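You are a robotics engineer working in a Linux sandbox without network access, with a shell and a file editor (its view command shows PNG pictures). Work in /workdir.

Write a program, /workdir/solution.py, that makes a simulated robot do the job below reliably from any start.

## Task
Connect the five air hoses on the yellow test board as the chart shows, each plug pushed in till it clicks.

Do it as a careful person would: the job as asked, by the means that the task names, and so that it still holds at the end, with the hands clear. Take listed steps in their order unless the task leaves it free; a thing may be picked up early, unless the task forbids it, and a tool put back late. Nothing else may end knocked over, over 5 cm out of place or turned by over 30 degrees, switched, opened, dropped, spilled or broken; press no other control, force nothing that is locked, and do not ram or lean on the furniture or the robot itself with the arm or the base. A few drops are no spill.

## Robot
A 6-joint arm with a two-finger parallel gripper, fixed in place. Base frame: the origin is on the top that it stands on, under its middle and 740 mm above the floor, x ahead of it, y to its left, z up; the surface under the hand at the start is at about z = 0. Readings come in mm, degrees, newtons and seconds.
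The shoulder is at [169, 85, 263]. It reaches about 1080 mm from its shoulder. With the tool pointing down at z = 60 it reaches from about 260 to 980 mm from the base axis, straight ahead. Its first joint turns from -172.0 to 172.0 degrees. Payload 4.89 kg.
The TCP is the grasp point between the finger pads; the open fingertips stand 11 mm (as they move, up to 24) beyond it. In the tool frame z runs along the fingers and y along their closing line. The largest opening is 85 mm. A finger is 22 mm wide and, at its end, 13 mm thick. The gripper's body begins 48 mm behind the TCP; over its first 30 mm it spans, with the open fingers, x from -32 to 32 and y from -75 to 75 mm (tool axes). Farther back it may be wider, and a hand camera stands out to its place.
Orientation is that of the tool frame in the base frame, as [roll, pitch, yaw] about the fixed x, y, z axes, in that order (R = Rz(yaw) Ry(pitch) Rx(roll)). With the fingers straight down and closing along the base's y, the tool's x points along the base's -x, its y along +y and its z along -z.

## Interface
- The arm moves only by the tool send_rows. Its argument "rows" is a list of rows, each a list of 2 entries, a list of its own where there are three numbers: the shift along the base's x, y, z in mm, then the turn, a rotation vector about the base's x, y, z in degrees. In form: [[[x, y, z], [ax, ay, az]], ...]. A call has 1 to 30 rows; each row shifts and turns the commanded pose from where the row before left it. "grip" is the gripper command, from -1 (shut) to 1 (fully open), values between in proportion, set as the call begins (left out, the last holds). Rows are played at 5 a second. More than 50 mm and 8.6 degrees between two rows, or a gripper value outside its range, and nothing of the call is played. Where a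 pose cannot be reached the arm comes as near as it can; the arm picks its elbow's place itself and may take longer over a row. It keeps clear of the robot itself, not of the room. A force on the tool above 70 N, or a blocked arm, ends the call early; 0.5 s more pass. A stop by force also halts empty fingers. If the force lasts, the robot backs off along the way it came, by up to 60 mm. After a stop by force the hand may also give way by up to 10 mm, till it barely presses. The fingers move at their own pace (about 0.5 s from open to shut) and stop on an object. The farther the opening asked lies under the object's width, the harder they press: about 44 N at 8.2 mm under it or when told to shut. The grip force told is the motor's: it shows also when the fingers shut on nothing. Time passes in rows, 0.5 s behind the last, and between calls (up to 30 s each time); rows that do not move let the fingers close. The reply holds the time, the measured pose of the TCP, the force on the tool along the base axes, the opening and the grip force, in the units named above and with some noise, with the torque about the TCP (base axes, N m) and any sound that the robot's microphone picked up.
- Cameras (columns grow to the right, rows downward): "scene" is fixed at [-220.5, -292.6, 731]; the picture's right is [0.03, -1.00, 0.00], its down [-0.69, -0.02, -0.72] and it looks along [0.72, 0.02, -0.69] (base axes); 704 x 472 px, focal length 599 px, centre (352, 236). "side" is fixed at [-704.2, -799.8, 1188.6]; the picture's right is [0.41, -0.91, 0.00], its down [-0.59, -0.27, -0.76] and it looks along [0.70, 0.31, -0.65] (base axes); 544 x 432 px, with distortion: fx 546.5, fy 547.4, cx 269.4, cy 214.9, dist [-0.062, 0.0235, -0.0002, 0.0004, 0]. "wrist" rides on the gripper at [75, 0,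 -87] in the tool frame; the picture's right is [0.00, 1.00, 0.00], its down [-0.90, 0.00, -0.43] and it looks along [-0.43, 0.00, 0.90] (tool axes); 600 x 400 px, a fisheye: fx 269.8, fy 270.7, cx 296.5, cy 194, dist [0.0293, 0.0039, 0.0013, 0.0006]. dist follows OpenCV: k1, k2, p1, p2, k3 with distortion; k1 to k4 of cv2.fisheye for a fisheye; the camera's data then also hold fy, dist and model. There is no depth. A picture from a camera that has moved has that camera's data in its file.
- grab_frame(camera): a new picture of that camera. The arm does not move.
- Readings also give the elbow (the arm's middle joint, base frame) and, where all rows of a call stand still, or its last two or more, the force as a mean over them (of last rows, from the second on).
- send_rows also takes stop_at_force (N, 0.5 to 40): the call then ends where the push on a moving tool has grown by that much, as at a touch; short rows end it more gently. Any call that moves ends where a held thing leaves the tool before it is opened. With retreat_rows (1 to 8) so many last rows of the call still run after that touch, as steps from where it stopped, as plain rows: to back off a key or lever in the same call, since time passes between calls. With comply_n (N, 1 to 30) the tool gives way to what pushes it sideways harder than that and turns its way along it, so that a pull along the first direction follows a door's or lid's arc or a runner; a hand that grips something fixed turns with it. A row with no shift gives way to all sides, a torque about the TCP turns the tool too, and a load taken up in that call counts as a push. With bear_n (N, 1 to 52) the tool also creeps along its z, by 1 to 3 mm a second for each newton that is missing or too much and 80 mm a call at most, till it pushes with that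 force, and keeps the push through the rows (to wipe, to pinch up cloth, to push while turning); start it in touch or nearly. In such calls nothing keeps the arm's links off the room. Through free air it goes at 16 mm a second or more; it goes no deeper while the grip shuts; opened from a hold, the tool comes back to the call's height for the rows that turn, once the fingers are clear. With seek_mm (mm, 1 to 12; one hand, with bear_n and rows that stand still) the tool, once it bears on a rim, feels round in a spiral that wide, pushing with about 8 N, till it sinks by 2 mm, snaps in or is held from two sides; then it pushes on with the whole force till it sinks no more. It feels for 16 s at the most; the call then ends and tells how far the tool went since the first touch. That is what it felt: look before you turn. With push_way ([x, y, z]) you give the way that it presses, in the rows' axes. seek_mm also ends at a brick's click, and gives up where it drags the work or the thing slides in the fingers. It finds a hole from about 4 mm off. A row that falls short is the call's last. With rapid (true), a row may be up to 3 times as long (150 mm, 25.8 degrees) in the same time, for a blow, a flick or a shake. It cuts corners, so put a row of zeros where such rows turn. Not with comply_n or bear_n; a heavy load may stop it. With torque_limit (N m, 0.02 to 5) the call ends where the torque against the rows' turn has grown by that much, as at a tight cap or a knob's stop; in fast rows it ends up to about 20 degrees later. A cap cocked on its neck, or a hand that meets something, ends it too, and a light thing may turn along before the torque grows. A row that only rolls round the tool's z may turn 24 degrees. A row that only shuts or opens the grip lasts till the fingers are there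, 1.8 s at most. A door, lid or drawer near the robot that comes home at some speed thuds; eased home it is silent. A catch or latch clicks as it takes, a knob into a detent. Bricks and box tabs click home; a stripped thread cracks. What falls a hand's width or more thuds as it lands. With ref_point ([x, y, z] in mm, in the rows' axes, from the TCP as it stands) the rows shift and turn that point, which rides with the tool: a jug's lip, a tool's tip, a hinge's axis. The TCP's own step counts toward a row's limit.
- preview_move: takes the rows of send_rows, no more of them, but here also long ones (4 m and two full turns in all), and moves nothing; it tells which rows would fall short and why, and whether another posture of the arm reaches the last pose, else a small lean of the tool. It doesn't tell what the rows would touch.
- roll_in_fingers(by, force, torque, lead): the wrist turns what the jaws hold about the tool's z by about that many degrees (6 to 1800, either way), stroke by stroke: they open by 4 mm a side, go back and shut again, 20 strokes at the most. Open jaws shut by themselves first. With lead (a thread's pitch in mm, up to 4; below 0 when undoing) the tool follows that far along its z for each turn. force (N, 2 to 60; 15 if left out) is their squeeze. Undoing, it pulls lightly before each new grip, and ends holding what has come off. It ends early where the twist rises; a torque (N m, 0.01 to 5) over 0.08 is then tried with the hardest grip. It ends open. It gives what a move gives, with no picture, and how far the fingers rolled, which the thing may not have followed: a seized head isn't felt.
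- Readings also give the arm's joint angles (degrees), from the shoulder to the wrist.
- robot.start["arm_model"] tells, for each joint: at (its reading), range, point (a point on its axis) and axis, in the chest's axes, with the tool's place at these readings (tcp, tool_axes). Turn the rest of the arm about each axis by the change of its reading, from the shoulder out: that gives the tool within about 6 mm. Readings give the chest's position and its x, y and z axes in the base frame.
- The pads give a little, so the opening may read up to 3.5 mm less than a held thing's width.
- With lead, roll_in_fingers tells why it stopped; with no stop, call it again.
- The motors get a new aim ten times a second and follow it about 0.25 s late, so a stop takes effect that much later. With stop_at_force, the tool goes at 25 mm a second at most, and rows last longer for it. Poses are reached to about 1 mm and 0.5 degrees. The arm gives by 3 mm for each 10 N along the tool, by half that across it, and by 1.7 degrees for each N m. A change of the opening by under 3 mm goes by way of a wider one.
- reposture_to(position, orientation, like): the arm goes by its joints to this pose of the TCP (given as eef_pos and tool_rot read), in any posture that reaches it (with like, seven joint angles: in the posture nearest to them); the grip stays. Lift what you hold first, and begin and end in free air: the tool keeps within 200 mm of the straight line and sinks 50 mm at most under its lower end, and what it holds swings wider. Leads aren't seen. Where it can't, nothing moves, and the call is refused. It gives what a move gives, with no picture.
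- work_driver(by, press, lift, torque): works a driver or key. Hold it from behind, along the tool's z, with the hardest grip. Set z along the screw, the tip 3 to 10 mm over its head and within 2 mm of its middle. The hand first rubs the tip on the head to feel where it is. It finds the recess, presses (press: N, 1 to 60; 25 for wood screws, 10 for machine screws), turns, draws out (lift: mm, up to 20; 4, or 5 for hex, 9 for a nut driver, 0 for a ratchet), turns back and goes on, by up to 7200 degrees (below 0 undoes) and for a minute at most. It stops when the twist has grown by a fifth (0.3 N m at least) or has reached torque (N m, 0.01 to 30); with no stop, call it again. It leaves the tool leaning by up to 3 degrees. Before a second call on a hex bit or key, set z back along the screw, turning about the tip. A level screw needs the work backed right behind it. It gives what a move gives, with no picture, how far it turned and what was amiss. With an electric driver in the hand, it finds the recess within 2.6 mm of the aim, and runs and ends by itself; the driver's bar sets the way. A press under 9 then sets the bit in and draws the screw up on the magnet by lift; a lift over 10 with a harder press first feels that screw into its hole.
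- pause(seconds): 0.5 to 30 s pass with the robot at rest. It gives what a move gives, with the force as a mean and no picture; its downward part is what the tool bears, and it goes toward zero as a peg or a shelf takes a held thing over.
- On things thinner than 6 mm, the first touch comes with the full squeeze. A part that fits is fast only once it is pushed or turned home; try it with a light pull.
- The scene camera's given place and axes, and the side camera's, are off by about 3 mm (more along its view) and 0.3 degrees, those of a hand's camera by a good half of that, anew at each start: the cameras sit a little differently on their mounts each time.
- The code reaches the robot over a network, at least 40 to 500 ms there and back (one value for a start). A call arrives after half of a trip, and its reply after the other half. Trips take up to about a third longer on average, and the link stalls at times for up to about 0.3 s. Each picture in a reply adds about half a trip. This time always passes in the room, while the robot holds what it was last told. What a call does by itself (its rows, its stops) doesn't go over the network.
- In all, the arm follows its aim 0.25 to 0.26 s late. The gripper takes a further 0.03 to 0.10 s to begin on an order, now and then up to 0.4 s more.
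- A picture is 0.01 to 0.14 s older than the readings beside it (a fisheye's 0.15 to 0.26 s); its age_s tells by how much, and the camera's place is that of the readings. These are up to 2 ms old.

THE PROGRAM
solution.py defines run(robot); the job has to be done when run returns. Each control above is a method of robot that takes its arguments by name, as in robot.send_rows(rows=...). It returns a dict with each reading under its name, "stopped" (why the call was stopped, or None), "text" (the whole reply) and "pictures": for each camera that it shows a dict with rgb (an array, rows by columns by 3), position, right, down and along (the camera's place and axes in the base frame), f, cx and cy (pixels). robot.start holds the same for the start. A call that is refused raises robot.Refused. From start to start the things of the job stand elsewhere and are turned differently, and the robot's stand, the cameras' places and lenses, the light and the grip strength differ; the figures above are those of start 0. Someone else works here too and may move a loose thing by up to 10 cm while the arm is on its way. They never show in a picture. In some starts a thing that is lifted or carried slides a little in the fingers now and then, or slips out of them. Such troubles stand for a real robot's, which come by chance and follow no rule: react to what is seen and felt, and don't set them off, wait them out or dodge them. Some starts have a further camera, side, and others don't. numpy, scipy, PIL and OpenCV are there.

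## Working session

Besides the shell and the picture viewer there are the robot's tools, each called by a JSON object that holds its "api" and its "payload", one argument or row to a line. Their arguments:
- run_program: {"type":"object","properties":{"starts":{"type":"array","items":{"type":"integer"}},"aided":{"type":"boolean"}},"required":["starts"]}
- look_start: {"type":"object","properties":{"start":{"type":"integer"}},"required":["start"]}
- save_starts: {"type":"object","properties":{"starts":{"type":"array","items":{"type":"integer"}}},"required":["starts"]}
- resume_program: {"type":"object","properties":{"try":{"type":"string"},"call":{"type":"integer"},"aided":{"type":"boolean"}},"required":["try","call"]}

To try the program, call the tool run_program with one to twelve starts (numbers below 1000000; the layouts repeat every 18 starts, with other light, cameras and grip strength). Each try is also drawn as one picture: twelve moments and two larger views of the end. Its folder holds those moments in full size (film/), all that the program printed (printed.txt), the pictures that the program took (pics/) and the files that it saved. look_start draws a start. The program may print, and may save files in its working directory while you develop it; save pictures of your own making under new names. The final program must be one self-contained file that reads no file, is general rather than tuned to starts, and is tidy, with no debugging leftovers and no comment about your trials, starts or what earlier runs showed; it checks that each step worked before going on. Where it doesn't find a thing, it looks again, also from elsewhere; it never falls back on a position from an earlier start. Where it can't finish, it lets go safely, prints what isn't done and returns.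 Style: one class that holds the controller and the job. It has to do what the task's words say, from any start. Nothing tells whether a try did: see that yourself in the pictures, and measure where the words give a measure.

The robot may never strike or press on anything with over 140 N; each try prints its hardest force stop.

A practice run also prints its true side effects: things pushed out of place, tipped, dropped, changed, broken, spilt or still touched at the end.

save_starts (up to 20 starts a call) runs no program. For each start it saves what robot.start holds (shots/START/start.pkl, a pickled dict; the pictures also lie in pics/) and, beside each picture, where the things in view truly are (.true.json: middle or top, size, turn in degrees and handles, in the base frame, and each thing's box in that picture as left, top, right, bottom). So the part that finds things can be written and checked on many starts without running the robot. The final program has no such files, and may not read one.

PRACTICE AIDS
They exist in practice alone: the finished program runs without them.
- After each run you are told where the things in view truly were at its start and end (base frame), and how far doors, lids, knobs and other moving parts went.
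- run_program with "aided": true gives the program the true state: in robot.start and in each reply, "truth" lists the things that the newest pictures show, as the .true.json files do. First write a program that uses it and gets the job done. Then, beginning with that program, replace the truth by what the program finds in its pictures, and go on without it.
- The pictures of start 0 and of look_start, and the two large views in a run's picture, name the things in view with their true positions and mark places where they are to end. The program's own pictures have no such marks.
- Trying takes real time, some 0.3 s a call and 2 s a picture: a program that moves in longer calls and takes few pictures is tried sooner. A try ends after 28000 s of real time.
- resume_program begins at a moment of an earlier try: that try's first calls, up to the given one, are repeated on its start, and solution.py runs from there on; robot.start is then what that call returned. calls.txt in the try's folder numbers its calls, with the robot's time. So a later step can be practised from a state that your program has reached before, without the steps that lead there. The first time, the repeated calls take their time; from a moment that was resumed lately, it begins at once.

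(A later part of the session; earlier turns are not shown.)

```bash
cd /workdir/dev; cat p3_ctrl.py; cat t_main.py
```

```text
class HoseJob:
    """Drives the arm and does the job."""

    def __init__(self, robot):
        self.robot = robot
        self.reading = robot.start
        self.origin, self.axes = np.zeros(3), np.eye(3)
        self.mount = np.zeros(6)
        self.balance = 1.0
        self.board_found = self.calibrated = False
        self.table_edge = None
        self.opening = float(robot.start["opening"])
        self.heard = ""
        self.hold = None
        self.seated = {}
        self.bows = {}
        self.landings = dict.fromkeys(PLAN, 270.0)
        self.refused = []
        self.shifted = []
        self.planned = {}
        self.botched = []
        self.pressed = []
        self.setbacks = 0
        self.tries = dict.fromkeys(PLAN, 0)
        self.unseen = dict.fromkeys(PLAN, 0)
        self.doubt = False
        self.read_arm(robot.start)

    # The arm's geometry

    def read_arm(self, start):
        model = start["arm_model"]
        point, axis = np.array(model["point"], float), np.array(model["axis"], float)
        point += start["chest position"]
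        tcp = np.array(model["tcp"], float) + start["chest position"]

        def flat_length(v):
            return np.linalg.norm(v - (v @ axis[1]) * axis[1])

        self.arm = SimpleNamespace(
            pivot=point[0], side=(point[5] - point[0]) @ axis[1], upper=flat_length(point[3] - point[1]),
            fore=flat_length(point[4] - point[3]), wrist=abs((tcp - point[5]) @ axis[5]),
            tool=abs((tcp - point[5]) @ axis[6]), ranges=np.delete(np.array(model["range"], float), 2, 0))

    def wrist_axes(self, positions, fingers):
        """For TCP places and finger directions in the base frame: the wrist's place and the arm's axes there."""
        wrist = positions - self.arm.tool * fingers
        out = wrist - self.arm.pivot
        radius = np.maximum(np.hypot(out[:, 0], out[:, 1]), self.arm.side + 1)
        swing = azimuth_of(out) - np.degrees(np.arcsin(self.arm.side / radius))
        left = heading(swing + 90)
        return wrist, swing, left, unit(np.cross(left, fingers))

    def posture(self, positions, rotations):
        """Joint angles (elbow up), how many degrees the nearest is from its end, and balls round the arm."""
        arm = self.arm
        positions, rotations = positions @ self.axes.T + self.origin, self.axes @ rotations
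        x, z = rotations[:, :, 0], rotations[:, :, 2]
        wrist, swing, left, back = self.wrist_axes(positions, z)
        ahead = heading(swing)
        knuckle = wrist + arm.wrist * back
        out, high = ((knuckle - arm.pivot) * ahead).sum(1), knuckle[:, 2] - arm.pivot[2]
        bend = np.arccos(np.clip((out ** 2 + high ** 2 - arm.upper ** 2 - arm.fore ** 2)
                                 / (2 * arm.upper * arm.fore), -1, 1))
        lean = np.arctan2(out, high) - np.arctan2(arm.fore * np.sin(bend), arm.upper + arm.fore * np.cos(bend))
        pitch = np.arctan2(back[:, 2], -(back * ahead).sum(1))
        joints = np.degrees(np.stack([
            np.radians(wrap(swing)), lean, bend, lean + bend - pitch, np.arccos(np.clip((z * left).sum(1), -1, 1)),
            np.arctan2((x * np.cross(z, back)).sum(1), (x * back).sum(1))], 1))
        spare = np.minimum(joints - arm.ranges[:, 0], arm.ranges[:, 1] - joints)
        spare[:, 1] = np.minimum(spare[:, 1], joints[:, 1] + 58)
        spare[:, 2] = np.minimum(joints[:, 2] - 14, 159.3 - joints[:, 2])
        spare[:, 4] = np.minimum(spare[:, 4], np.minimum(joints[:, 4], 180 - joints[:, 4]) - 18)
        elbow = arm.pivot + arm.upper * (np.sin(lean)[:, None] * ahead + np.cos(lean)[:, None] * UP)
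        inner = knuckle - (arm.side - 7) * left
        balls = [knuckle + 40 * back, knuckle, (knuckle + wrist) / 2, (knuckle + inner) / 2, inner,
                 0.8 * inner + 0.2 * elbow, 0.6 * inner + 0.4 * elbow, 0.3 * inner + 0.7 * elbow]
        balls += [elbow + side * left for side in (7, 70, 120, 155)]
        upper = [arm.pivot + 138 * left + part * (elbow - arm.pivot) for part in (0, 0.25, 0.5, 0.75)]
        return (joints, spare.min(1), (np.stack(balls, 1) - self.origin) @ self.axes,
                (np.stack(upper, 1) - self.origin) @ self.axes)

    # Clearance

    @contextmanager
    def ignoring(self, colour, socket=None):
        """Leave the bow of a hose, and the plug in a socket, out of the clearances for a while."""
        bows, seated = self.bows, self.seated
        self.bows = {other: bow for other, bow in bows.items() if other != colour}
        self.seated = {other: hose for other, hose in seated.items() if other != socket}
        try:
            yield
        finally:
            self.bows, self.seated = bows, seated

    def room_distance(self, points):
        """Distance of points from all that is fixed: table, board, seated plugs, chart, walls, the robot's foot."""
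        base = points @ self.axes.T + self.origin
        column = np.hypot(base[..., 0] - self.arm.pivot[0], base[..., 1] - self.arm.pivot[1]) - 72
        distance = np.minimum(box_distance(base, ROBOT_PLATE), np.maximum(column, base[..., 2] - 340))
        mast = np.linalg.norm(base[..., :2] - ROBOT_MAST, axis=-1) - MAST_RADIUS
        distance = np.minimum(distance, np.minimum(mast, points[..., 2]))
        if not self.board_found:
            return distance
        x, y, z = points[..., 0], points[..., 1], points[..., 2]
        chart = np.maximum((108 + 0.3 * z - y) * 0.95, z - 270)
        distance = np.minimum(distance, np.minimum(chart, np.minimum(390 - y, 590 - x)))
        low = z < 170
        near, nearest = points[low], distance[low]
        for part in BOARD_PARTS:
            nearest = np.minimum(nearest, box_distance(near, part))
        for name, mouth in SOCKETS.items():
            top = mouth[2] + (SEATED - TAIL if name in self.seated else 0)
            off = np.hypot(near[:, 0] - mouth[0], near[:, 1] - mouth[1]) - 8.5
            nearest = np.minimum(nearest, np.maximum(off, near[:, 2] - top))
        distance[low] = nearest
        return distance

    def clearances(self, positions, rotations, opening=PICK_OPENING, slack=0.0):
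        """For many poses: joints, spare joint travel, room at the fingertips and the rest, depth into hose bows."""
        joints, spare, arm_balls, upper_arm = self.posture(positions, rotations)
        fingers = positions[:, None] + finger_points(opening) @ rotations.transpose(0, 2, 1)
        hand = positions[:, None] + HAND_BALLS[:, :3] @ rotations.transpose(0, 2, 1)
        balls = np.concatenate([hand, arm_balls], 1)
        radii = np.concatenate([HAND_BALLS[:, 3], [48.0] * 8, [62.0] * 4])
        body = (self.room_distance(balls) - radii).min(1)
        own = np.linalg.norm(hand[:, :, None] - upper_arm[:, None], axis=-1) - HAND_BALLS[:, 3, None] - 66
        brush = np.zeros(len(positions))
        for colour, bow in self.bows.items():
            curtain, stray = hose_curtain(bow)
            margin = slack + stray + (10 if len(self.seated_ends(colour)) == 2 else 18)
            gap = cdist(balls.reshape(-1, 3), curtain).reshape(len(balls), -1, len(curtain)) - radii[:, None]
            tips = cdist(fingers[:, ::7].reshape(-1, 3), curtain).reshape(len(balls), -1, len(curtain))
            brush += (np.clip(margin - np.minimum(gap.min(1), tips.min(1)), 0, 50) ** 2).sum(1) / 120
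        return SimpleNamespace(joints=joints, spare=spare, tips=self.room_distance(fingers).min(1),
                               body=np.minimum(body, own.min((1, 2))), brush=brush)

    def pose_costs(self, positions, rotations, tips=15.0, body=12.0, opening=PICK_OPENING, slack=0.0):
        """A cost for each pose, infinite where the arm can't or mustn't go, and the joint angles."""
        room = self.clearances(np.asarray(positions), np.asarray(rotations), opening, slack)
        cost = room.brush + 0.5 * np.maximum(12 - room.spare, 0) + 0.3 * np.maximum(25 - room.body, 0)
        return np.where((room.spare > 3) & (room.tips >= tips) & (room.body >= body), cost, np.inf), room.joints

    # Moving

    @property
    def pose(self):
        rotation = Rotation.from_euler("xyz", self.reading["tool_rot"], degrees=True).as_matrix()
        return (np.array(self.reading["eef_pos"], float) - self.origin) @ self.axes, self.axes.T @ rotation

    def send(self, rows, **options):
        self.reading = self.robot.send_rows(rows=rows, **options)
        self.heard += " " + str(self.reading.get("heard") or "")
        return self.reading["stopped"]

    def rest(self, rows=1, **options):
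        return self.send([[[0, 0, 0], [0, 0, 0]]] * rows, **options)

    def set_opening(self, opening):
        self.opening = opening
        self.rest(3, grip=opening / 42.5 - 1)

    def trace(self, poses, shift=30.0, swing=7.5):
        """Closely spaced poses along straight legs, rolling the wrist the way round that its range allows."""
        positions, rotations = [poses[0][0][None]], [poses[0][1][None]]
        rolls = self.posture(np.array([p for p, _ in poses]), np.array([r for _, r in poses]))[0][:, 5]
        for (p0, r0), (p1, r1), roll0, roll1 in zip(poses, poses[1:], rolls, rolls[1:]):
            t = np.linspace(0, 1, 61)[:, None]
            places, z = p0 + t * (p1 - p0), unit(r0[:, 2] + t * (r1[:, 2] - r0[:, 2]))
            back = self.wrist_axes(places @ self.axes.T + self.origin, z @ self.axes.T)[3] @ self.axes
            roll = np.radians(roll0 + t * (roll1 - roll0))
            x = np.cos(roll) * back + np.sin(roll) * np.cross(z, back)
            frames = np.stack([x, np.cross(z, x), z], -1)
            turns = np.degrees(np.arccos(np.clip(((frames[1:] * frames[:-1]).sum((1, 2)) - 1) / 2, -1, 1)))
            effort = np.r_[0, np.cumsum(np.maximum(turns / swing, np.linalg.norm(p1 - p0) / 60 / shift) + 1e-9)]
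            marks = np.interp(np.linspace(0, effort[-1], int(effort[-1]) + 2)[1:], effort, np.arange(61))
            low = np.minimum(marks.astype(int), 59)
            u, _, v = np.linalg.svd(frames[low] + (marks - low)[:, None, None] * (frames[low + 1] - frames[low]))
            positions.append(p0 + marks[:, None] / 60 * (p1 - p0))
            rotations.append(u @ v)
        return np.concatenate(positions), np.concatenate(rotations)

    def path_cost(self, poses, margin=15.0):
        """Length plus brushing of a path; infinite if it comes closer to things than its own ends do."""
        positions, rotations = self.trace(poses, 20.0, 10.0)
        room = self.clearances(positions, rotations, self.opening, margin)
        for values, wanted in ((room.spare, 2.0), (room.tips, margin), (room.body, margin)):
            if values.min() < min(wanted, values[0], values[-1]) - 1:
                return np.inf
        return 0.3 * len(positions) + 0.5 * room.brush.sum()

    def follow(self, poses, shift=30.0, swing=7.5, settle=1, **options):
        """Go through these poses; gives the reason if the move was stopped."""
        positions, rotations = self.trace([self.pose] + list(poses), shift, swing)
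        shifts = np.diff(positions, axis=0) @ self.axes.T
        turns = Rotation.from_matrix(rotations[1:] @ rotations[:-1].transpose(0, 2, 1)).as_rotvec(degrees=True)
        rows = [[s.tolist(), t.tolist()] for s, t in zip(shifts, turns @ self.axes.T)]
        rows += [[[0, 0, 0], [0, 0, 0]]] * settle
        for first in range(0, len(rows), 30):
            stopped = self.send(rows[first:first + 30], **options)
            if stopped:
                return stopped
            if np.linalg.norm(self.pose[0] - positions[min(first + 30, len(shifts))]) > 12:
                return "the arm fell short"
        return None

    def move(self, poses, shift=30.0, swing=7.5, **options):
        stopped = self.follow(poses, shift, swing, **options)
        if stopped:
            raise RuntimeError(f"a move ended early ({stopped})")

    def route(self, start, goal):
        """The cheapest of a few ways between two poses: its cost and its poses."""
        ways = [[goal]]
        for height, forward in product((150, 240, 310), (0, 140)):
            over = [(np.array([p[0], min(p[1], -forward) if forward else p[1], max(p[2], height)]), r)
                    for p, r in (start, goal)]
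            ways += [[over[0], over[1], goal], [over[0], goal], [over[1], goal]]
        costs = [self.path_cost([start] + way) for way in ways]
        if min(costs) == np.inf:
            for x, height, azimuth in product((-60, 120), (220, 300), (110, 180, 250)):
                ways.append([(np.array([x, -150.0, height]), tool_axes(azimuth, 0)), goal])
                costs.append(self.path_cost([start] + ways[-1]))
        return min(costs), ways[int(np.argmin(costs))]

    def travel(self, poses, costs=0.0):
        """Take the empty hand to the handiest of these poses; gives its index."""
        if not len(poses):
            raise RuntimeError("no pose to go to")
        positions, rotations = np.array([p for p, _ in poses]), np.array([r for _, r in poses])
        total, joints = self.pose_costs(positions, rotations, slack=15.0)
        total = 2 * total + costs + np.abs(joints[:, 5] - self.reading["joint angles"][-1]) / 40
        for index in np.argsort(total)[:6]:
            if total[index] < np.inf:
                cost, way = self.route(self.pose, poses[index])
                if cost < np.inf:
                    self.move(way, 35.0, 8.0, settle=2)
                    return index
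        raise RuntimeError("no clear way for the arm")

    # Looking

    def placed(self, view):
        return placed_view(view, self.origin, self.axes, self.mount)

    def raw_look(self):
        reply = self.robot.grab_frame(camera="wrist")
        self.truth = reply.get("truth")
        self.heard += " " + str(reply.get("heard") or "")
        view = make_view(reply["pictures"]["wrist"], self.balance)
        view.raw = reply["pictures"]["wrist"]["rgb"]
        view.free = free_pixels(view, self.reading["opening"])
        return view

    def look(self):
        return self.placed(self.raw_look())

    @staticmethod
    def viewpoint(eye, target, azimuth):
        """The pose that puts the hand camera at the eye, with the target a little above the picture's middle."""
        sight = unit(np.asarray(target, float) - eye)
        y = unit(np.cross(sight, heading(azimuth)))
        z = turn(y, 14.0) @ sight
        rotation = np.stack([np.cross(y, z), y, z], -1)
        return eye - rotation @ (75.0, 0.0, -87.0), rotation

    def look_at(self, target, offsets, azimuths, costs=None):
        """Move the hand camera to one of these offsets from the target; earlier entries are preferred."""
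        costs = 4.0 * np.arange(len(offsets)) if costs is None else costs
        choices = list(product(enumerate(offsets), enumerate(azimuths)))
        target = np.asarray(target, float)
        self.travel([self.viewpoint(target + offset, target, azimuth) for (_, offset), (_, azimuth) in choices],
                    np.array([costs[i] + 2.0 * j for (i, _), (j, _) in choices]))

    def locate_board(self):
        """Find the board by its colour, then fix it, and the hand camera's mounting, by the sockets."""
        self.origin, self.axes, self.board_found, self.balance = np.zeros(3), np.eye(3), False, 1.0
        views = [make_view(picture) for name, picture in self.robot.start["pictures"].items() if name != "wrist"]
        position, rotation = self.pose
        self.opening = PICK_OPENING
        self.move([(np.r_[position[:2], max(position[2], 340.0)], rotation)], 25.0, grip=PICK_OPENING / 42.5 - 1)
        ruled_out = []
        for swing in (None, 0, 90, -90):
            if swing is not None:
                self.travel([(np.r_[position[:2], 400.0], tool_axes(azimuth_of(-position) + swing, 0))])
                views += [self.raw_look(), make_view(self.robot.grab_frame(camera="scene")["pictures"]["scene"])]
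            score, middle, yaw = find_yellow_board(views, ruled_out)
            if score < 0.15:
                continue
            inward = unit((self.arm.pivot - middle) * (1, 1, 0))
            self.look_at(middle + 50 * UP, [390 * UP + back * inward for back in (0, 70, 140, 220)],
                         (yaw - 90, yaw + 90))
            views.append(self.raw_look())
            score, origin, yaw = match_sockets(views[-1], middle, yaw)
            if score > 1.5:
                self.origin, self.axes, self.board_found = origin, turn(UP, yaw), True
                table = sample(self.placed(views[-1]), views[-1].rgb, level_grid((-300, 300), (-200, -60), 0, 5))
                self.balance = 1 / np.median(table / (table.mean(-1, keepdims=True) + 1e-3), (0, 1))
                return self.calibrate()
            ruled_out.append(middle)
        raise RuntimeError("the yellow board was not found")

    def calibrate(self):
        views = []
        for target, offset, azimuths in (
                ((-190, 40, 52), (30, -40, 200), (270, 290, 250)), ((-10, 0, 52), (0, -120, 130), (270, 250, 290)),
                ((170, 40, 52), (-50, -40, 200), (250, 230, 210)), ((30, 0, 52), (-80, -20, 170), (180, 200, 160)),
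                ((-40, 0, 52), (0, -20, 200), (90, 110, 130))):
            try:
                self.look_at(target, [np.add(offset, (back, -20 * up, 40 * up))
                                      for up in (0, 1, 2) for back in (0, -60, 60)], azimuths)
                views.append(self.raw_look())
            except RuntimeError:
                continue
        for _ in range(2):
            marks = [(view, mouth, find_bore(self.placed(view), mouth)) for view in views for mouth in SOCKETS.values()
                     if np.linalg.norm(self.placed(view).position - mouth) < 300]
            marks = [mark for mark in marks if mark[2] is not None]
            if len(marks) < 10:
                raise RuntimeError("too few of the board's sockets could be seen")

            def misfit(v):
                origin, axes = self.origin + v[:3], turn(UP, v[3]) @ self.axes
                errors = [project(placed_view(view, origin, axes, v[4:]), mouth) - pixel for view, mouth, pixel in marks]
                return np.r_[np.ravel(errors) / 0.3, (self.origin[2] + v[2]) / 0.5, v[4:7] / 2.0, v[7:] / 0.2]

            fit = least_squares(misfit, np.r_[np.zeros(4), self.mount], loss="cauchy", f_scale=2.0, diff_step=None).x
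            self.origin, self.axes, self.mount = self.origin + fit[:3], turn(UP, fit[3]) @ self.axes, fit[4:]
        self.calibrated = True
        self.note("calibration", len(marks), np.median(np.abs(misfit(np.r_[np.zeros(4), self.mount]))) * 0.3, self.origin, azimuth_of(self.axes[:, 0]), self.mount)


def run(robot):
    HoseJob(robot).work()
```

```bash
cd /workdir/dev; sed -n 1,400p p4_job.py
```

```text
    def survey(self):
        """Three views of the table in front of the board, and one of the board."""
        stations = [((-140, -130, 0), -55), ((10, -115, 0), 30), ((0, 10, 30), -70), ((150, -130, 0), -55)]
        sides = np.roll((0, -60, 60), self.setbacks)
        views = []
        for target, back in stations[::1 if self.pose[0][0] < 0 else -1]:
            self.look_at(target, [(side, back, height) for height in (340, 385) for side in sides], (270, 250, 290))
            views.append(self.look())
        if self.table_edge is None:
            self.table_edge = find_table_edge(views)
        self.keep("survey", views=views)
        return views

    def close_views(self, place, azimuth):
        """Two views of a plug from close by, if possible from either side of the azimuth in which it points."""
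        heights, alongs, sides = spread((175, 230, 290), (50, 0, -60, 110), (90, -90, 45, -45, 0, 150, -150))
        offsets = np.outer(sides, heading(azimuth + 90)) + np.outer(alongs, heading(azimuth)) + np.outer(heights, UP)
        costs = (heights - 175) / 8 + np.abs(alongs - 40) / 25 + np.abs(np.abs(sides) - 90) / 30
        views = []
        for _ in range(2):
            self.look_at(place, offsets, azimuth + np.array([0, 20, -20, 45, -45, 90, -90]), costs)
            views.append(self.look())
            apart = np.degrees(np.arccos(np.clip(-unit(offsets) @ sight_line(views[0], place), -1, 1)))
            costs = costs + np.maximum(50 - apart, 0) ** 2 / 40
        return views

    # Taking a plug

    def grasp_choices(self, centre, azimuth, dip, sequel):
        """Ways to take a plug by its body, the fingers slanting along it from behind, and what they cost.

        The sequel gives, for each slant, the stances from which the plug could then be pushed in.
        """
        slants, lifts, skews = spread(SLANTS, (-2, 0, 1, 1.5, 2, 3, 4.5, 6), (0, 8, -8, 16, -16, 24, -24))
        axes = heading(azimuth + skews, dip)
        rotations = tool_axes(azimuth + skews, 90 - slants - dip)
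        ends = centre + 5 * axes + lifts[:, None] * heading(azimuth + skews, dip - 90)
        positions = ends - FINGER_REACH * rotations[:, :, 2]
        costs, joints = self.pose_costs(positions, rotations, tips=0.2, body=6.0)
        costs += self.pose_costs(positions - BACK_OFF * rotations[:, :, 2], rotations)[0] / 2
        costs += ((slants - SLANTS[0]) / 6) ** 2 + (lifts + 2) ** 2 / 6 + 3 * np.maximum(lifts - 3, 0) ** 2
        costs += (skews / 6) ** 2
        for slant, stances in sequel.items():
            winding = np.maximum(np.abs(stances.rolls - joints[slants == slant, 5:]) - stances.free_roll, 0)
            costs[slants == slant] += (stances.costs + winding).min(1)
        return costs, positions, rotations, axes

    def plan_grasp(self, plug, views, sequel, like=False):
        """The best way to take a plug that keeps the fingers off the other hoses."""
        azimuth, dip = plug.angles[:2]
        centre = plug.centre
        if centre[2] < 11.5 and abs(dip) < 9:
            centre, dip = np.r_[centre[:2], BODY_HALF[2]], 0.0
        costs, positions, rotations, axes = self.grasp_choices(centre, azimuth, dip, sequel)
        costs += 25 * sum(np.linalg.norm(centre - place) < 12 for place in self.refused)
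        if like:
            costs[np.abs(self.posture(positions, rotations)[0][:, 5] - self.reading["joint angles"][-1]) > 40] = np.inf
        fingers = positions[:, None] + finger_points(PICK_OPENING, 3.0) @ rotations.transpose(0, 2, 1)
        touches = {other: touched_volume(views, other, centre, fingers) for other in PLAN if other != plug.colour}
        total = costs + 3 * np.sqrt(sum(touches.values()))
        without = {other: (costs + 3 * np.sqrt(sum(touches.values()) - count)).min() for other, count in touches.items()}
        best = int(np.argmin(total))
        return SimpleNamespace(plug=plug, centre=centre, axis=axes[best], pose=(positions[best], rotations[best]),
                               cost=total[best], without=without, touches={other: int(n[best]) for other, n in touches.items() if n[best]})

    def take(self, colour, place, azimuth, sequel, limit=np.inf):
        """Look at the plug near this place from close by, once more on the way in, and grasp it if that is handy."""
        for _ in range(3):
            views = self.close_views(place, azimuth)
            plugs = [plug for plug in find_plugs(views, colour) if np.linalg.norm(plug.centre - place) < 110]
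            if not plugs:
                self.keep("lost", views=views, colour=colour, place=place)
                self.note("MISHAP0", "not seen", colour)
                azimuth += 30
                continue
            plug = min(plugs, key=lambda plug: np.linalg.norm(plug.centre - place))
            place, azimuth = plug.centre, plug.angles[0]
            for socket in self.seated_ends(colour):
                self.bows[colour] = hose_bow(socket, plug.centre, plug.axis)[:-3]
            with self.ignoring(colour):
                grasp = self.plan_grasp(plug, views, sequel)
            if not grasp.cost < limit:
                self.keep("dear", views=views, colour=colour, place=place)
                self.tell(plug)
                self.note("dear", grasp.cost, limit, grasp.touches)
                return False
            position, rotation = grasp.pose
            self.travel([(position - BACK_OFF * rotation[:, 2], rotation)])
            views.append(self.look())
            plug = fit_plug(views, colour, plug.centre, plug.angles)
            self.tell(plug)
            self.keep("take", plug=plug, views=views)
            if plug and plug.sound and np.linalg.norm(plug.centre - place) < 4:
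                with self.ignoring(colour):
                    grasp = self.plan_grasp(plug, views, sequel, like=True)
                self.note("grasp", grasp.cost, grasp.touches)
                if grasp.cost < np.inf:
                    self.close_on(colour, grasp.centre, grasp.axis, grasp.pose)
                    self.bows.pop(colour, None)
                    return True
        return False

    def close_on(self, colour, centre, axis, pose):
        """Slide the open fingers over a plug's body, feeling for things in the way, and shut them."""
        position, rotation = pose
        self.move([(position - 20 * rotation[:, 2], rotation)], 15.0, settle=2)
        if self.follow([pose], 3.0, stop_at_force=5.0):
            self.note("touch", (self.pose[0] - position) @ rotation)
            self.move([(self.pose[0] - 1.0 * rotation[:, 2], rotation)])
        if (position - self.pose[0]) @ rotation[:, 2] < 5:
            self.rest(4, grip=-1.0)
        if not 11 < self.reading["opening"] < (17 if centre[2] < 9 else 20.5):
            self.note("closed", self.reading["opening"], (self.pose[0] - position) @ rotation)
            self.refused.append(centre)
            raise RuntimeError(f"the fingers did not get the {colour} plug")
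        position, rotation = self.pose
        self.opening = self.reading["opening"]
        self.hold = SimpleNamespace(colour=colour, place=(centre - position) @ rotation * (1, 0, 1), far_end=None,
                                    slant=np.degrees(np.arctan2(axis @ rotation[:, 0], axis @ rotation[:, 2])))
        self.note("hold", self.reading["opening"], self.reading["grasp_force"], self.hold.place, self.hold.slant)

    def grip_seated(self, socket, rise=0.0):
        """Grasp the plug that stands in a socket, so far above its seat."""
        colour = self.seated[socket]
        trailing = azimuth_of(self.bows[colour][10] - SOCKETS[socket])
        with self.ignoring(colour, socket):
            choices = [(cost + abs(slant - SLANTS[0]) / 3, slant, azimuth) for slant in SLANTS
                       for stances in [self.stances(usual_hold(slant), socket, trailing)]
                       for cost, azimuth in zip(stances.costs, stances.azimuths)]
        cost, slant, azimuth = min(choices)
        self.note("grip seated", socket, rise, cost, slant, azimuth)
        if cost == np.inf:
            raise RuntimeError(f"the plug in {socket} can't be reached")
        position, rotation = socket_pose(usual_hold(slant), socket, azimuth, TIP - SEATED - rise - 2)
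        with self.ignoring(None, socket):
            self.travel([(position - BACK_OFF * rotation[:, 2], rotation)])
        try:
            self.close_on(colour, SOCKETS[socket] + (SEATED + rise) * UP, -UP, (position, rotation))
        finally:
            if self.reading["opening"] < 5:
                del self.seated[socket]
                self.pressed = [other for other in self.pressed if other != socket]

    def held_plug(self):
        """The middle and the axis of the held plug."""
        position, rotation = self.pose
        slant = np.radians(self.hold.slant)
        return position + rotation @ self.hold.place, rotation @ (np.sin(slant), 0, np.cos(slant))

    def check_hold(self):
        """See whether the plug still sits in the fingers, and how far it has slid."""
        view = self.look()
        centre, axis = self.held_plug()
        shift, score = body_shift(view, self.hold.colour, centre, axis)
        self.keep("hold", views=[view], pose=self.pose, hold=self.hold)
        self.tell(SimpleNamespace(colour=self.hold.colour, centre=centre, axis=axis, angles=np.array([azimuth_of(self.pose[1][:, 0]), 90, 0]), errors=[self.reading["opening"]], grow=shift, stub=score))
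        if self.reading["opening"] < 9 or score > 0.45 and abs(shift) > 9:
            raise RuntimeError(f"the {self.hold.colour} plug sits badly in the fingers")
        if score > 0.45:
            self.hold.place = self.hold.place + (shift + 0.5) * axis @ self.pose[1]

    def release(self):
        """Open the fingers and draw them back."""
        self.hold = None
        self.set_opening(PICK_OPENING)
        position, rotation = self.pose
        self.move([(position - BACK_OFF * rotation[:, 2], rotation)], 12.0)

    # Carrying

    def steer(self, stages):
        """The cheapest smooth way for the held plug through one choice of each stage, or None.

        A stage gives for each choice the plug's middle, the hand's azimuth, the plug's dip and a cost.
        """
        usual_step = np.array([10.0, 10.0, 12.0, 20.0, 20.0, 28.0])
        position, rotation = self.pose
        lifted = (position + 35 * UP, rotation)
        total, before, trail = np.zeros(1), self.posture(lifted[0][None], rotation[None])[0], []
        for centres, azimuths, dips, costs in stages:
            positions, rotations = held_pose(self.hold, centres, azimuths, dips)
            more, joints = self.pose_costs(positions, rotations, tips=2.0, opening=self.opening)
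            effort = cdist(joints / usual_step, before / usual_step, "sqeuclidean")
            ways = np.where(effort < 9, total + effort, np.inf)
            trail.append((positions, rotations, ways.argmin(1)))
            total, before = ways.min(1) + costs + more, joints
            if total.min() == np.inf:
                self.note("steer fails at", len(trail), len(stages))
                return None
        way, choice = [], total.argmin()
        for positions, rotations, earlier in trail[::-1]:
            way.insert(0, (positions[choice], rotations[choice]))
            choice = earlier[choice]
        self.note("steer", total.min(), [round(azimuth_of(r[:, 0]) % 360) for _, r in way], self.path_cost([lifted] + way, 5.0))
        return [lifted] + way if self.path_cost([lifted] + way, 5.0) < np.inf else None

    def carry(self, way):
        self.move(way[:1], 10.0, settle=0)
        self.move(way[1:], 18.0, 6.0, settle=2)

    def edge_risk(self, places):
        return np.maximum(self.table_edge + 100 - places[..., 1], 0) / 20

    def hanging_stages(self, spot, facing, heights_down):
        """Peel the held hose up from over its far end, carry it hanging, and lower that end toward a spot."""
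        centre, axis = self.held_plug()
        first_dip = dip_of(axis)
        far_end = np.clip(self.hold.far_end, (-260, self.table_edge + 80, 0), (330, 40, 0))
        azimuths, heights, nods, dx, dy = spread(range(0, 360, 15), (345, 310), (0, -15, 15), (0, -70, 70), (0, 50, -40))
        strays = (345 - heights) / 35 + np.abs(nods) / 15 + np.hypot(dx, dy) / 50
        stages = []
        for rise, along in zip((0.25, 0.45, 0.65, 0.85) + (1.0,) * 8, (0.0,) * 4 + tuple(np.linspace(0, 1, 8))):
            under = far_end + along * (spot - far_end) + np.stack([dx, dy, 0 * dx], 1)
            centres = centre + rise * (hanging_place(under, azimuths, heights) - centre)
            askew = (1 - rise) * (wrap(azimuths - azimuth_of(centre - far_end)) / 30) ** 2
            stages.append((centres, azimuths, first_dip + rise * (HANG_DIP + nods - first_dip),
                           strays + askew + self.edge_risk(centres) + self.edge_risk(under)))
        swings, nods = spread(range(-30, 31, 15), (0, -15, 15))
        for height in heights_down:
            stages.append((hanging_place(spot, facing + swings, height), facing + swings, HANG_DIP + nods,
                           (swings / 15) ** 2 + np.abs(nods) / 8))
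        return stages

    def landing_stages(self, plan):
        """With the free end of the held hose on the table: stand the plug up, turn, and come over a socket."""
        start = hanging_place(landing_spot(plan.socket, plan.bearing), plan.facing, 245.0)
        goal = SOCKETS[plan.socket] + 70 * UP
        swings, nods, sides, rises = spread(range(-165, 166, 15), (0, -15, -30), (0, 50, -50, 100, -100), (0, -25, 35))
        azimuths = plan.bearing + 180 + swings
        stages = []
        for t in (0.2, 0.4, 0.6, 0.8, 1.0):
            strays = (1 - t) * np.outer(sides, heading(plan.facing + 90)) + np.outer(rises, UP) * (t < 1)
            costs = ((1 - t) * (azimuths - plan.facing) / 25) ** 2 + crowding(azimuths, plan.bearing)
            costs += np.abs(nods) / 15 + np.linalg.norm(strays, axis=1) / 30
            dips = np.interp(t, (0, 0.4), (HANG_DIP, 90)) + nods
            stages.append((start + t * (goal - start) + strays, azimuths, dips, costs))
        stances = self.stances(self.hold, plan.socket, plan.bearing)
        stances.costs += ((stances.azimuths - plan.azimuth) / 15) ** 2
        return stages + [self.socket_stage(plan.socket, stances)]

    @staticmethod
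    def socket_stage(socket, stances):
        return SOCKETS[socket] + (TIP + 18) * UP, stances.azimuths, 90.0, stances.costs

    def round_stages(self, anchor, goal, last_dip):
        """Swing the held plug round the front of its hose's seated end, to over a place."""
        centre, axis = self.held_plug()
        bearings = [wrap(azimuth_of(place - anchor) + 90) - 90 for place in (centre, goal)]
        radii = [np.linalg.norm((place - anchor)[:2]) for place in (centre, goal)]
        dips = dip_of(axis), last_dip
        swings, nods, bulges, heights = spread(range(-60, 171, 10), (0, -15, -30), (0, -40, 30), (0, 45, -20))
        swings *= np.sign(anchor[0] - max(centre, goal, key=lambda place: place[1])[0]) or 1
        stages = []
        for t in np.linspace(0, 1, 10)[1:-1]:
            bearing = np.interp(t, (0, 1), bearings)
            radius = np.minimum(np.interp(t, (0, 1), radii) + bulges * np.sin(np.pi * t), 265)
            centres = anchor * (1, 1, 0) + np.outer(radius, heading(bearing)) + np.outer(125 + heights, UP)
            costs = (swings / 90) ** 2 + np.abs(nods) / 15 + np.abs(bulges) / 40 + np.abs(heights) / 30
            stages.append((centres, bearing + swings, np.interp(t, (0, 0.8), dips) + nods,
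                           costs + crowding(bearing + swings, bearing + 180)))
        return stages

    def hangs_over_edge(self, colour):
        """Whether the scene camera shows a hose of this colour across the table's front edge."""
        picture = self.robot.grab_frame(camera="scene")["pictures"]["scene"]
        view = placed_view(make_view(picture), self.origin, self.axes, np.zeros(6))
        strip = level_grid((-450, 450), (self.table_edge + 12, self.table_edge + 25), HOSE_RADIUS, 2.0)
        thin = cv2.morphologyEx(sample(view, hue_map(view, HUES[colour]), strip), cv2.MORPH_TOPHAT, np.ones((1, 21)))
        return bool((thin.max(1) > 0.6).all())

    def lay_down(self, views, others):
        """Lay the held hose along the board where it is least in the way of the other hoses and their plugs."""
        lanes = []
        for x, y, facing in product(range(-140, 161, 50), np.arange(-95.0, self.table_edge + 115, -12.0), (180, 170, 190, 20)):
            line = np.array([x, y, 4.0]) + np.linspace(-185, 185, 75)[:, None] * heading(facing)
            spot = line[0] - TRAIL * heading(facing)
            if min(spot[1] - 60, line[-1, 1]) < self.table_edge + 60 or max(spot[1], line[-1, 1]) > -80:
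                continue
            ends = held_pose(self.hold, np.array([hanging_place(spot, facing, 300.0), line[-1] + 16 * UP]), facing,
                             np.array([HANG_DIP, 0.0]))
            cost = self.pose_costs(*ends, tips=2.0)[0].sum() + self.edge_risk(line[-1]) - spot[1] / 40
            if cost < np.inf:
                strip = line[:, None] + np.linspace(-24, 24, 13)[:, None] * heading(facing + 90)
                cover = sum(presence(views, other, strip) for other in PLAN if other != self.hold.colour)
                cost += 40 * np.mean(cover) + 30 * np.mean(cover[-8:])
                cost += sum(np.maximum(45 - np.linalg.norm(line - place, axis=1).min(), 0) / 5 for place in others)
                lanes.append((cost, spot, facing))
        laid, least_y = 0, self.table_edge
        for cost, spot, facing in sorted(lanes, key=lambda lane: lane[0])[:60:3]:
            if spot[1] < least_y:
                continue
            self.note("lane", cost, spot, facing)
            swings = np.array([0.0, 10, -10, 20, -20])
            way = self.steer(self.hanging_stages(spot, facing, (305.0,)) + [
                (spot + reach * heading(facing) + height * UP, facing + swings, dip, np.abs(swings) / 10)
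                for reach, height, dip in TRAILING_PATH])
            if way:
                self.hold.far_end = spot
                self.carry(way)
                laid += 1
                if laid == 3 or not self.hangs_over_edge(self.hold.colour):
                    break
                self.note("MISHAP0", "over the edge")
                least_y = min(spot[1] + 50, -110)
        if not laid:
            raise RuntimeError("no room to lay the hose down")
        self.release()

    # Plugging in

    def stances(self, hold, socket, trailing=None):
        """The sides from which the hand may push a plug into a socket, with their costs and wrist rolls."""
        azimuths = np.arange(130.0, 411.0, 5.0)
        positions, rotations = socket_pose(hold, socket, azimuths, TIP - SEATED)
        costs, joints = self.pose_costs(positions, rotations, tips=-5.0, body=4.0, opening=2 * BODY_HALF[1])
        costs += self.pose_costs(positions + 40 * UP, rotations, tips=3.0)[0] / 2
        costs += self.pose_costs(positions - BACK_OFF * rotations[:, :, 2], rotations, tips=3.0)[0] / 2
        costs += np.abs(azimuths - 270) / 40 + (0 if trailing is None else crowding(azimuths, trailing))
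        return SimpleNamespace(azimuths=azimuths, costs=costs, rolls=joints[:, 5], free_roll=120.0)

    def first_sequel(self, colour):
        """For each slant, the handiest stance at either socket of a loose hose, which may turn freely on the way."""
        return {slant: SimpleNamespace(rolls=0.0, free_roll=360.0, costs=min(
            self.stances(usual_hold(slant), socket).costs.min() for socket in PLAN[colour])) for slant in SLANTS}

    def second_sequel(self, first, second):
        trailing = azimuth_of(SOCKETS[first] - SOCKETS[second])
        return {slant: self.stances(usual_hold(slant), second, trailing) for slant in SLANTS}

    def waiting_costs(self, first, second):
        """For bearings round a hose's first socket: the cost of taking its other plug from there to the second."""
        sequel = self.second_sequel(first, second)
        costs = [self.grasp_choices(landing_spot(first, bearing) + 18 * UP, bearing, 42.0, sequel)[0].min()
                 for bearing in BEARINGS]
        return np.minimum(costs, 120)

    def spot_cost(self, colour, spot, views):
        """How ill a free plug rests in a spot: among other hoses, near the table's edge or near the board."""
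        around = level_grid((-36, 37), (-36, 37), 4, 3) + spot
        exposed = 1 + 6 * ramp(self.table_edge + 75 - around[..., 1], 0, 40)
        clutter = sum((presence(views, other, around) * exposed).mean() for other in PLAN if other != colour)
        return 20 * clutter + self.edge_risk(spot) + max(self.table_edge + 50 - spot[1], 0, (spot[1] + 140) / 6)

    def resting_costs(self, colour, views):
        """For bearings round a hose's seated end: the cost of leaving its free plug there."""
        first, second = self.sockets_of(colour)
        with self.ignoring(colour):
            waiting = gaussian_filter1d(self.waiting_costs(first, second), 1.2)
        return waiting + [self.spot_cost(colour, spot, views) for spot in landing_spot(first, BEARINGS)]

    def plan_landings(self, views):
        """Sockets for the held plug, with bearings on which the other plug can await its turn; the best first."""
        colour = self.hold.colour
        plans = []
        for first, second in (PLAN[colour], PLAN[colour][::-1]):
            waiting = self.waiting_costs(first, second)
            after_sweep = minimum_filter1d(gaussian_filter1d(waiting, 1.2), 11) + 35
            waiting = gaussian_filter1d(np.minimum(waiting, after_sweep), 1.3)
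            waiting += [self.spot_cost(colour, spot, views) for spot in landing_spot(first, BEARINGS)]
            for bearing in np.arange(195.0, 346.0, 10.0):
                spot = landing_spot(first, bearing)
                if not self.table_edge + 50 < spot[1] < -95:
                    continue
                stances = self.stances(self.hold, first, bearing)
                swings = np.arange(-60.0, 61.0, 15.0)
                facings = bearing + 180 + swings
                hanging = held_pose(self.hold, hanging_place(spot, facings, 280.0), facings, HANG_DIP)
                hangs, joints = self.pose_costs(*hanging)
                turns = wrap(stances.azimuths - bearing - 180)
                costs = (hangs + (swings / 15) ** 2)[:, None] + stances.costs + turning_cost(turns)
                costs += np.maximum(np.abs(stances.rolls - joints[:, 5:]) - stances.free_roll, 0)
                rests = drifted(first, bearing, turns)
                costs += np.interp(rests, BEARINGS, waiting).mean(1)
                swing, stance = np.unravel_index(costs.argmin(), costs.shape)
                rest = rests[stance].mean()
                cost = costs.min() + self.spot_cost(colour, spot, views)
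                cost += 40 * sum(socket == first and abs(old - bearing) < 25 for socket, old in self.botched)
                plans.append(SimpleNamespace(cost=cost, socket=first, bearing=bearing, facing=facings[swing], rest=rest,
                                             azimuth=stances.azimuths[stance]))
        return sorted(plans, key=lambda plan: plan.cost)

    def depth_in(self, socket):
        return SOCKETS[socket][2] + TIP - self.held_plug()[0][2]

    def feel_tip(self, socket, azimuth):
        """Touch the socket's outside with the plug's tip: how much farther toward the hand it is than thought."""
        position, rotation = socket_pose(self.hold, socket, azimuth, 4.0)
        for side in (1, -1):
            out = side * heading(azimuth)
            start = position + 20 * out
            if self.pose_costs([start], [rotation], tips=1.0, body=4.0, opening=self.opening)[0][0] < np.inf:
                self.move([(start + 14 * UP, rotation), (start, rotation)], 5.0, settle=3)
                touched = self.follow([(position - 3 * out, rotation)], 0.6, stop_at_force=2.0)
                gap = (self.pose[0] - position) @ out
                self.move([(self.pose[0] + 2 * out + rise * UP, rotation) for rise in (0, 14)], 5.0, settle=0)
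                self.note("feel", side, bool(touched), side * (TOUCH_GAP - gap))
                if touched and gap < 18:
                    return side * (TOUCH_GAP - gap)
        return 0.0
```

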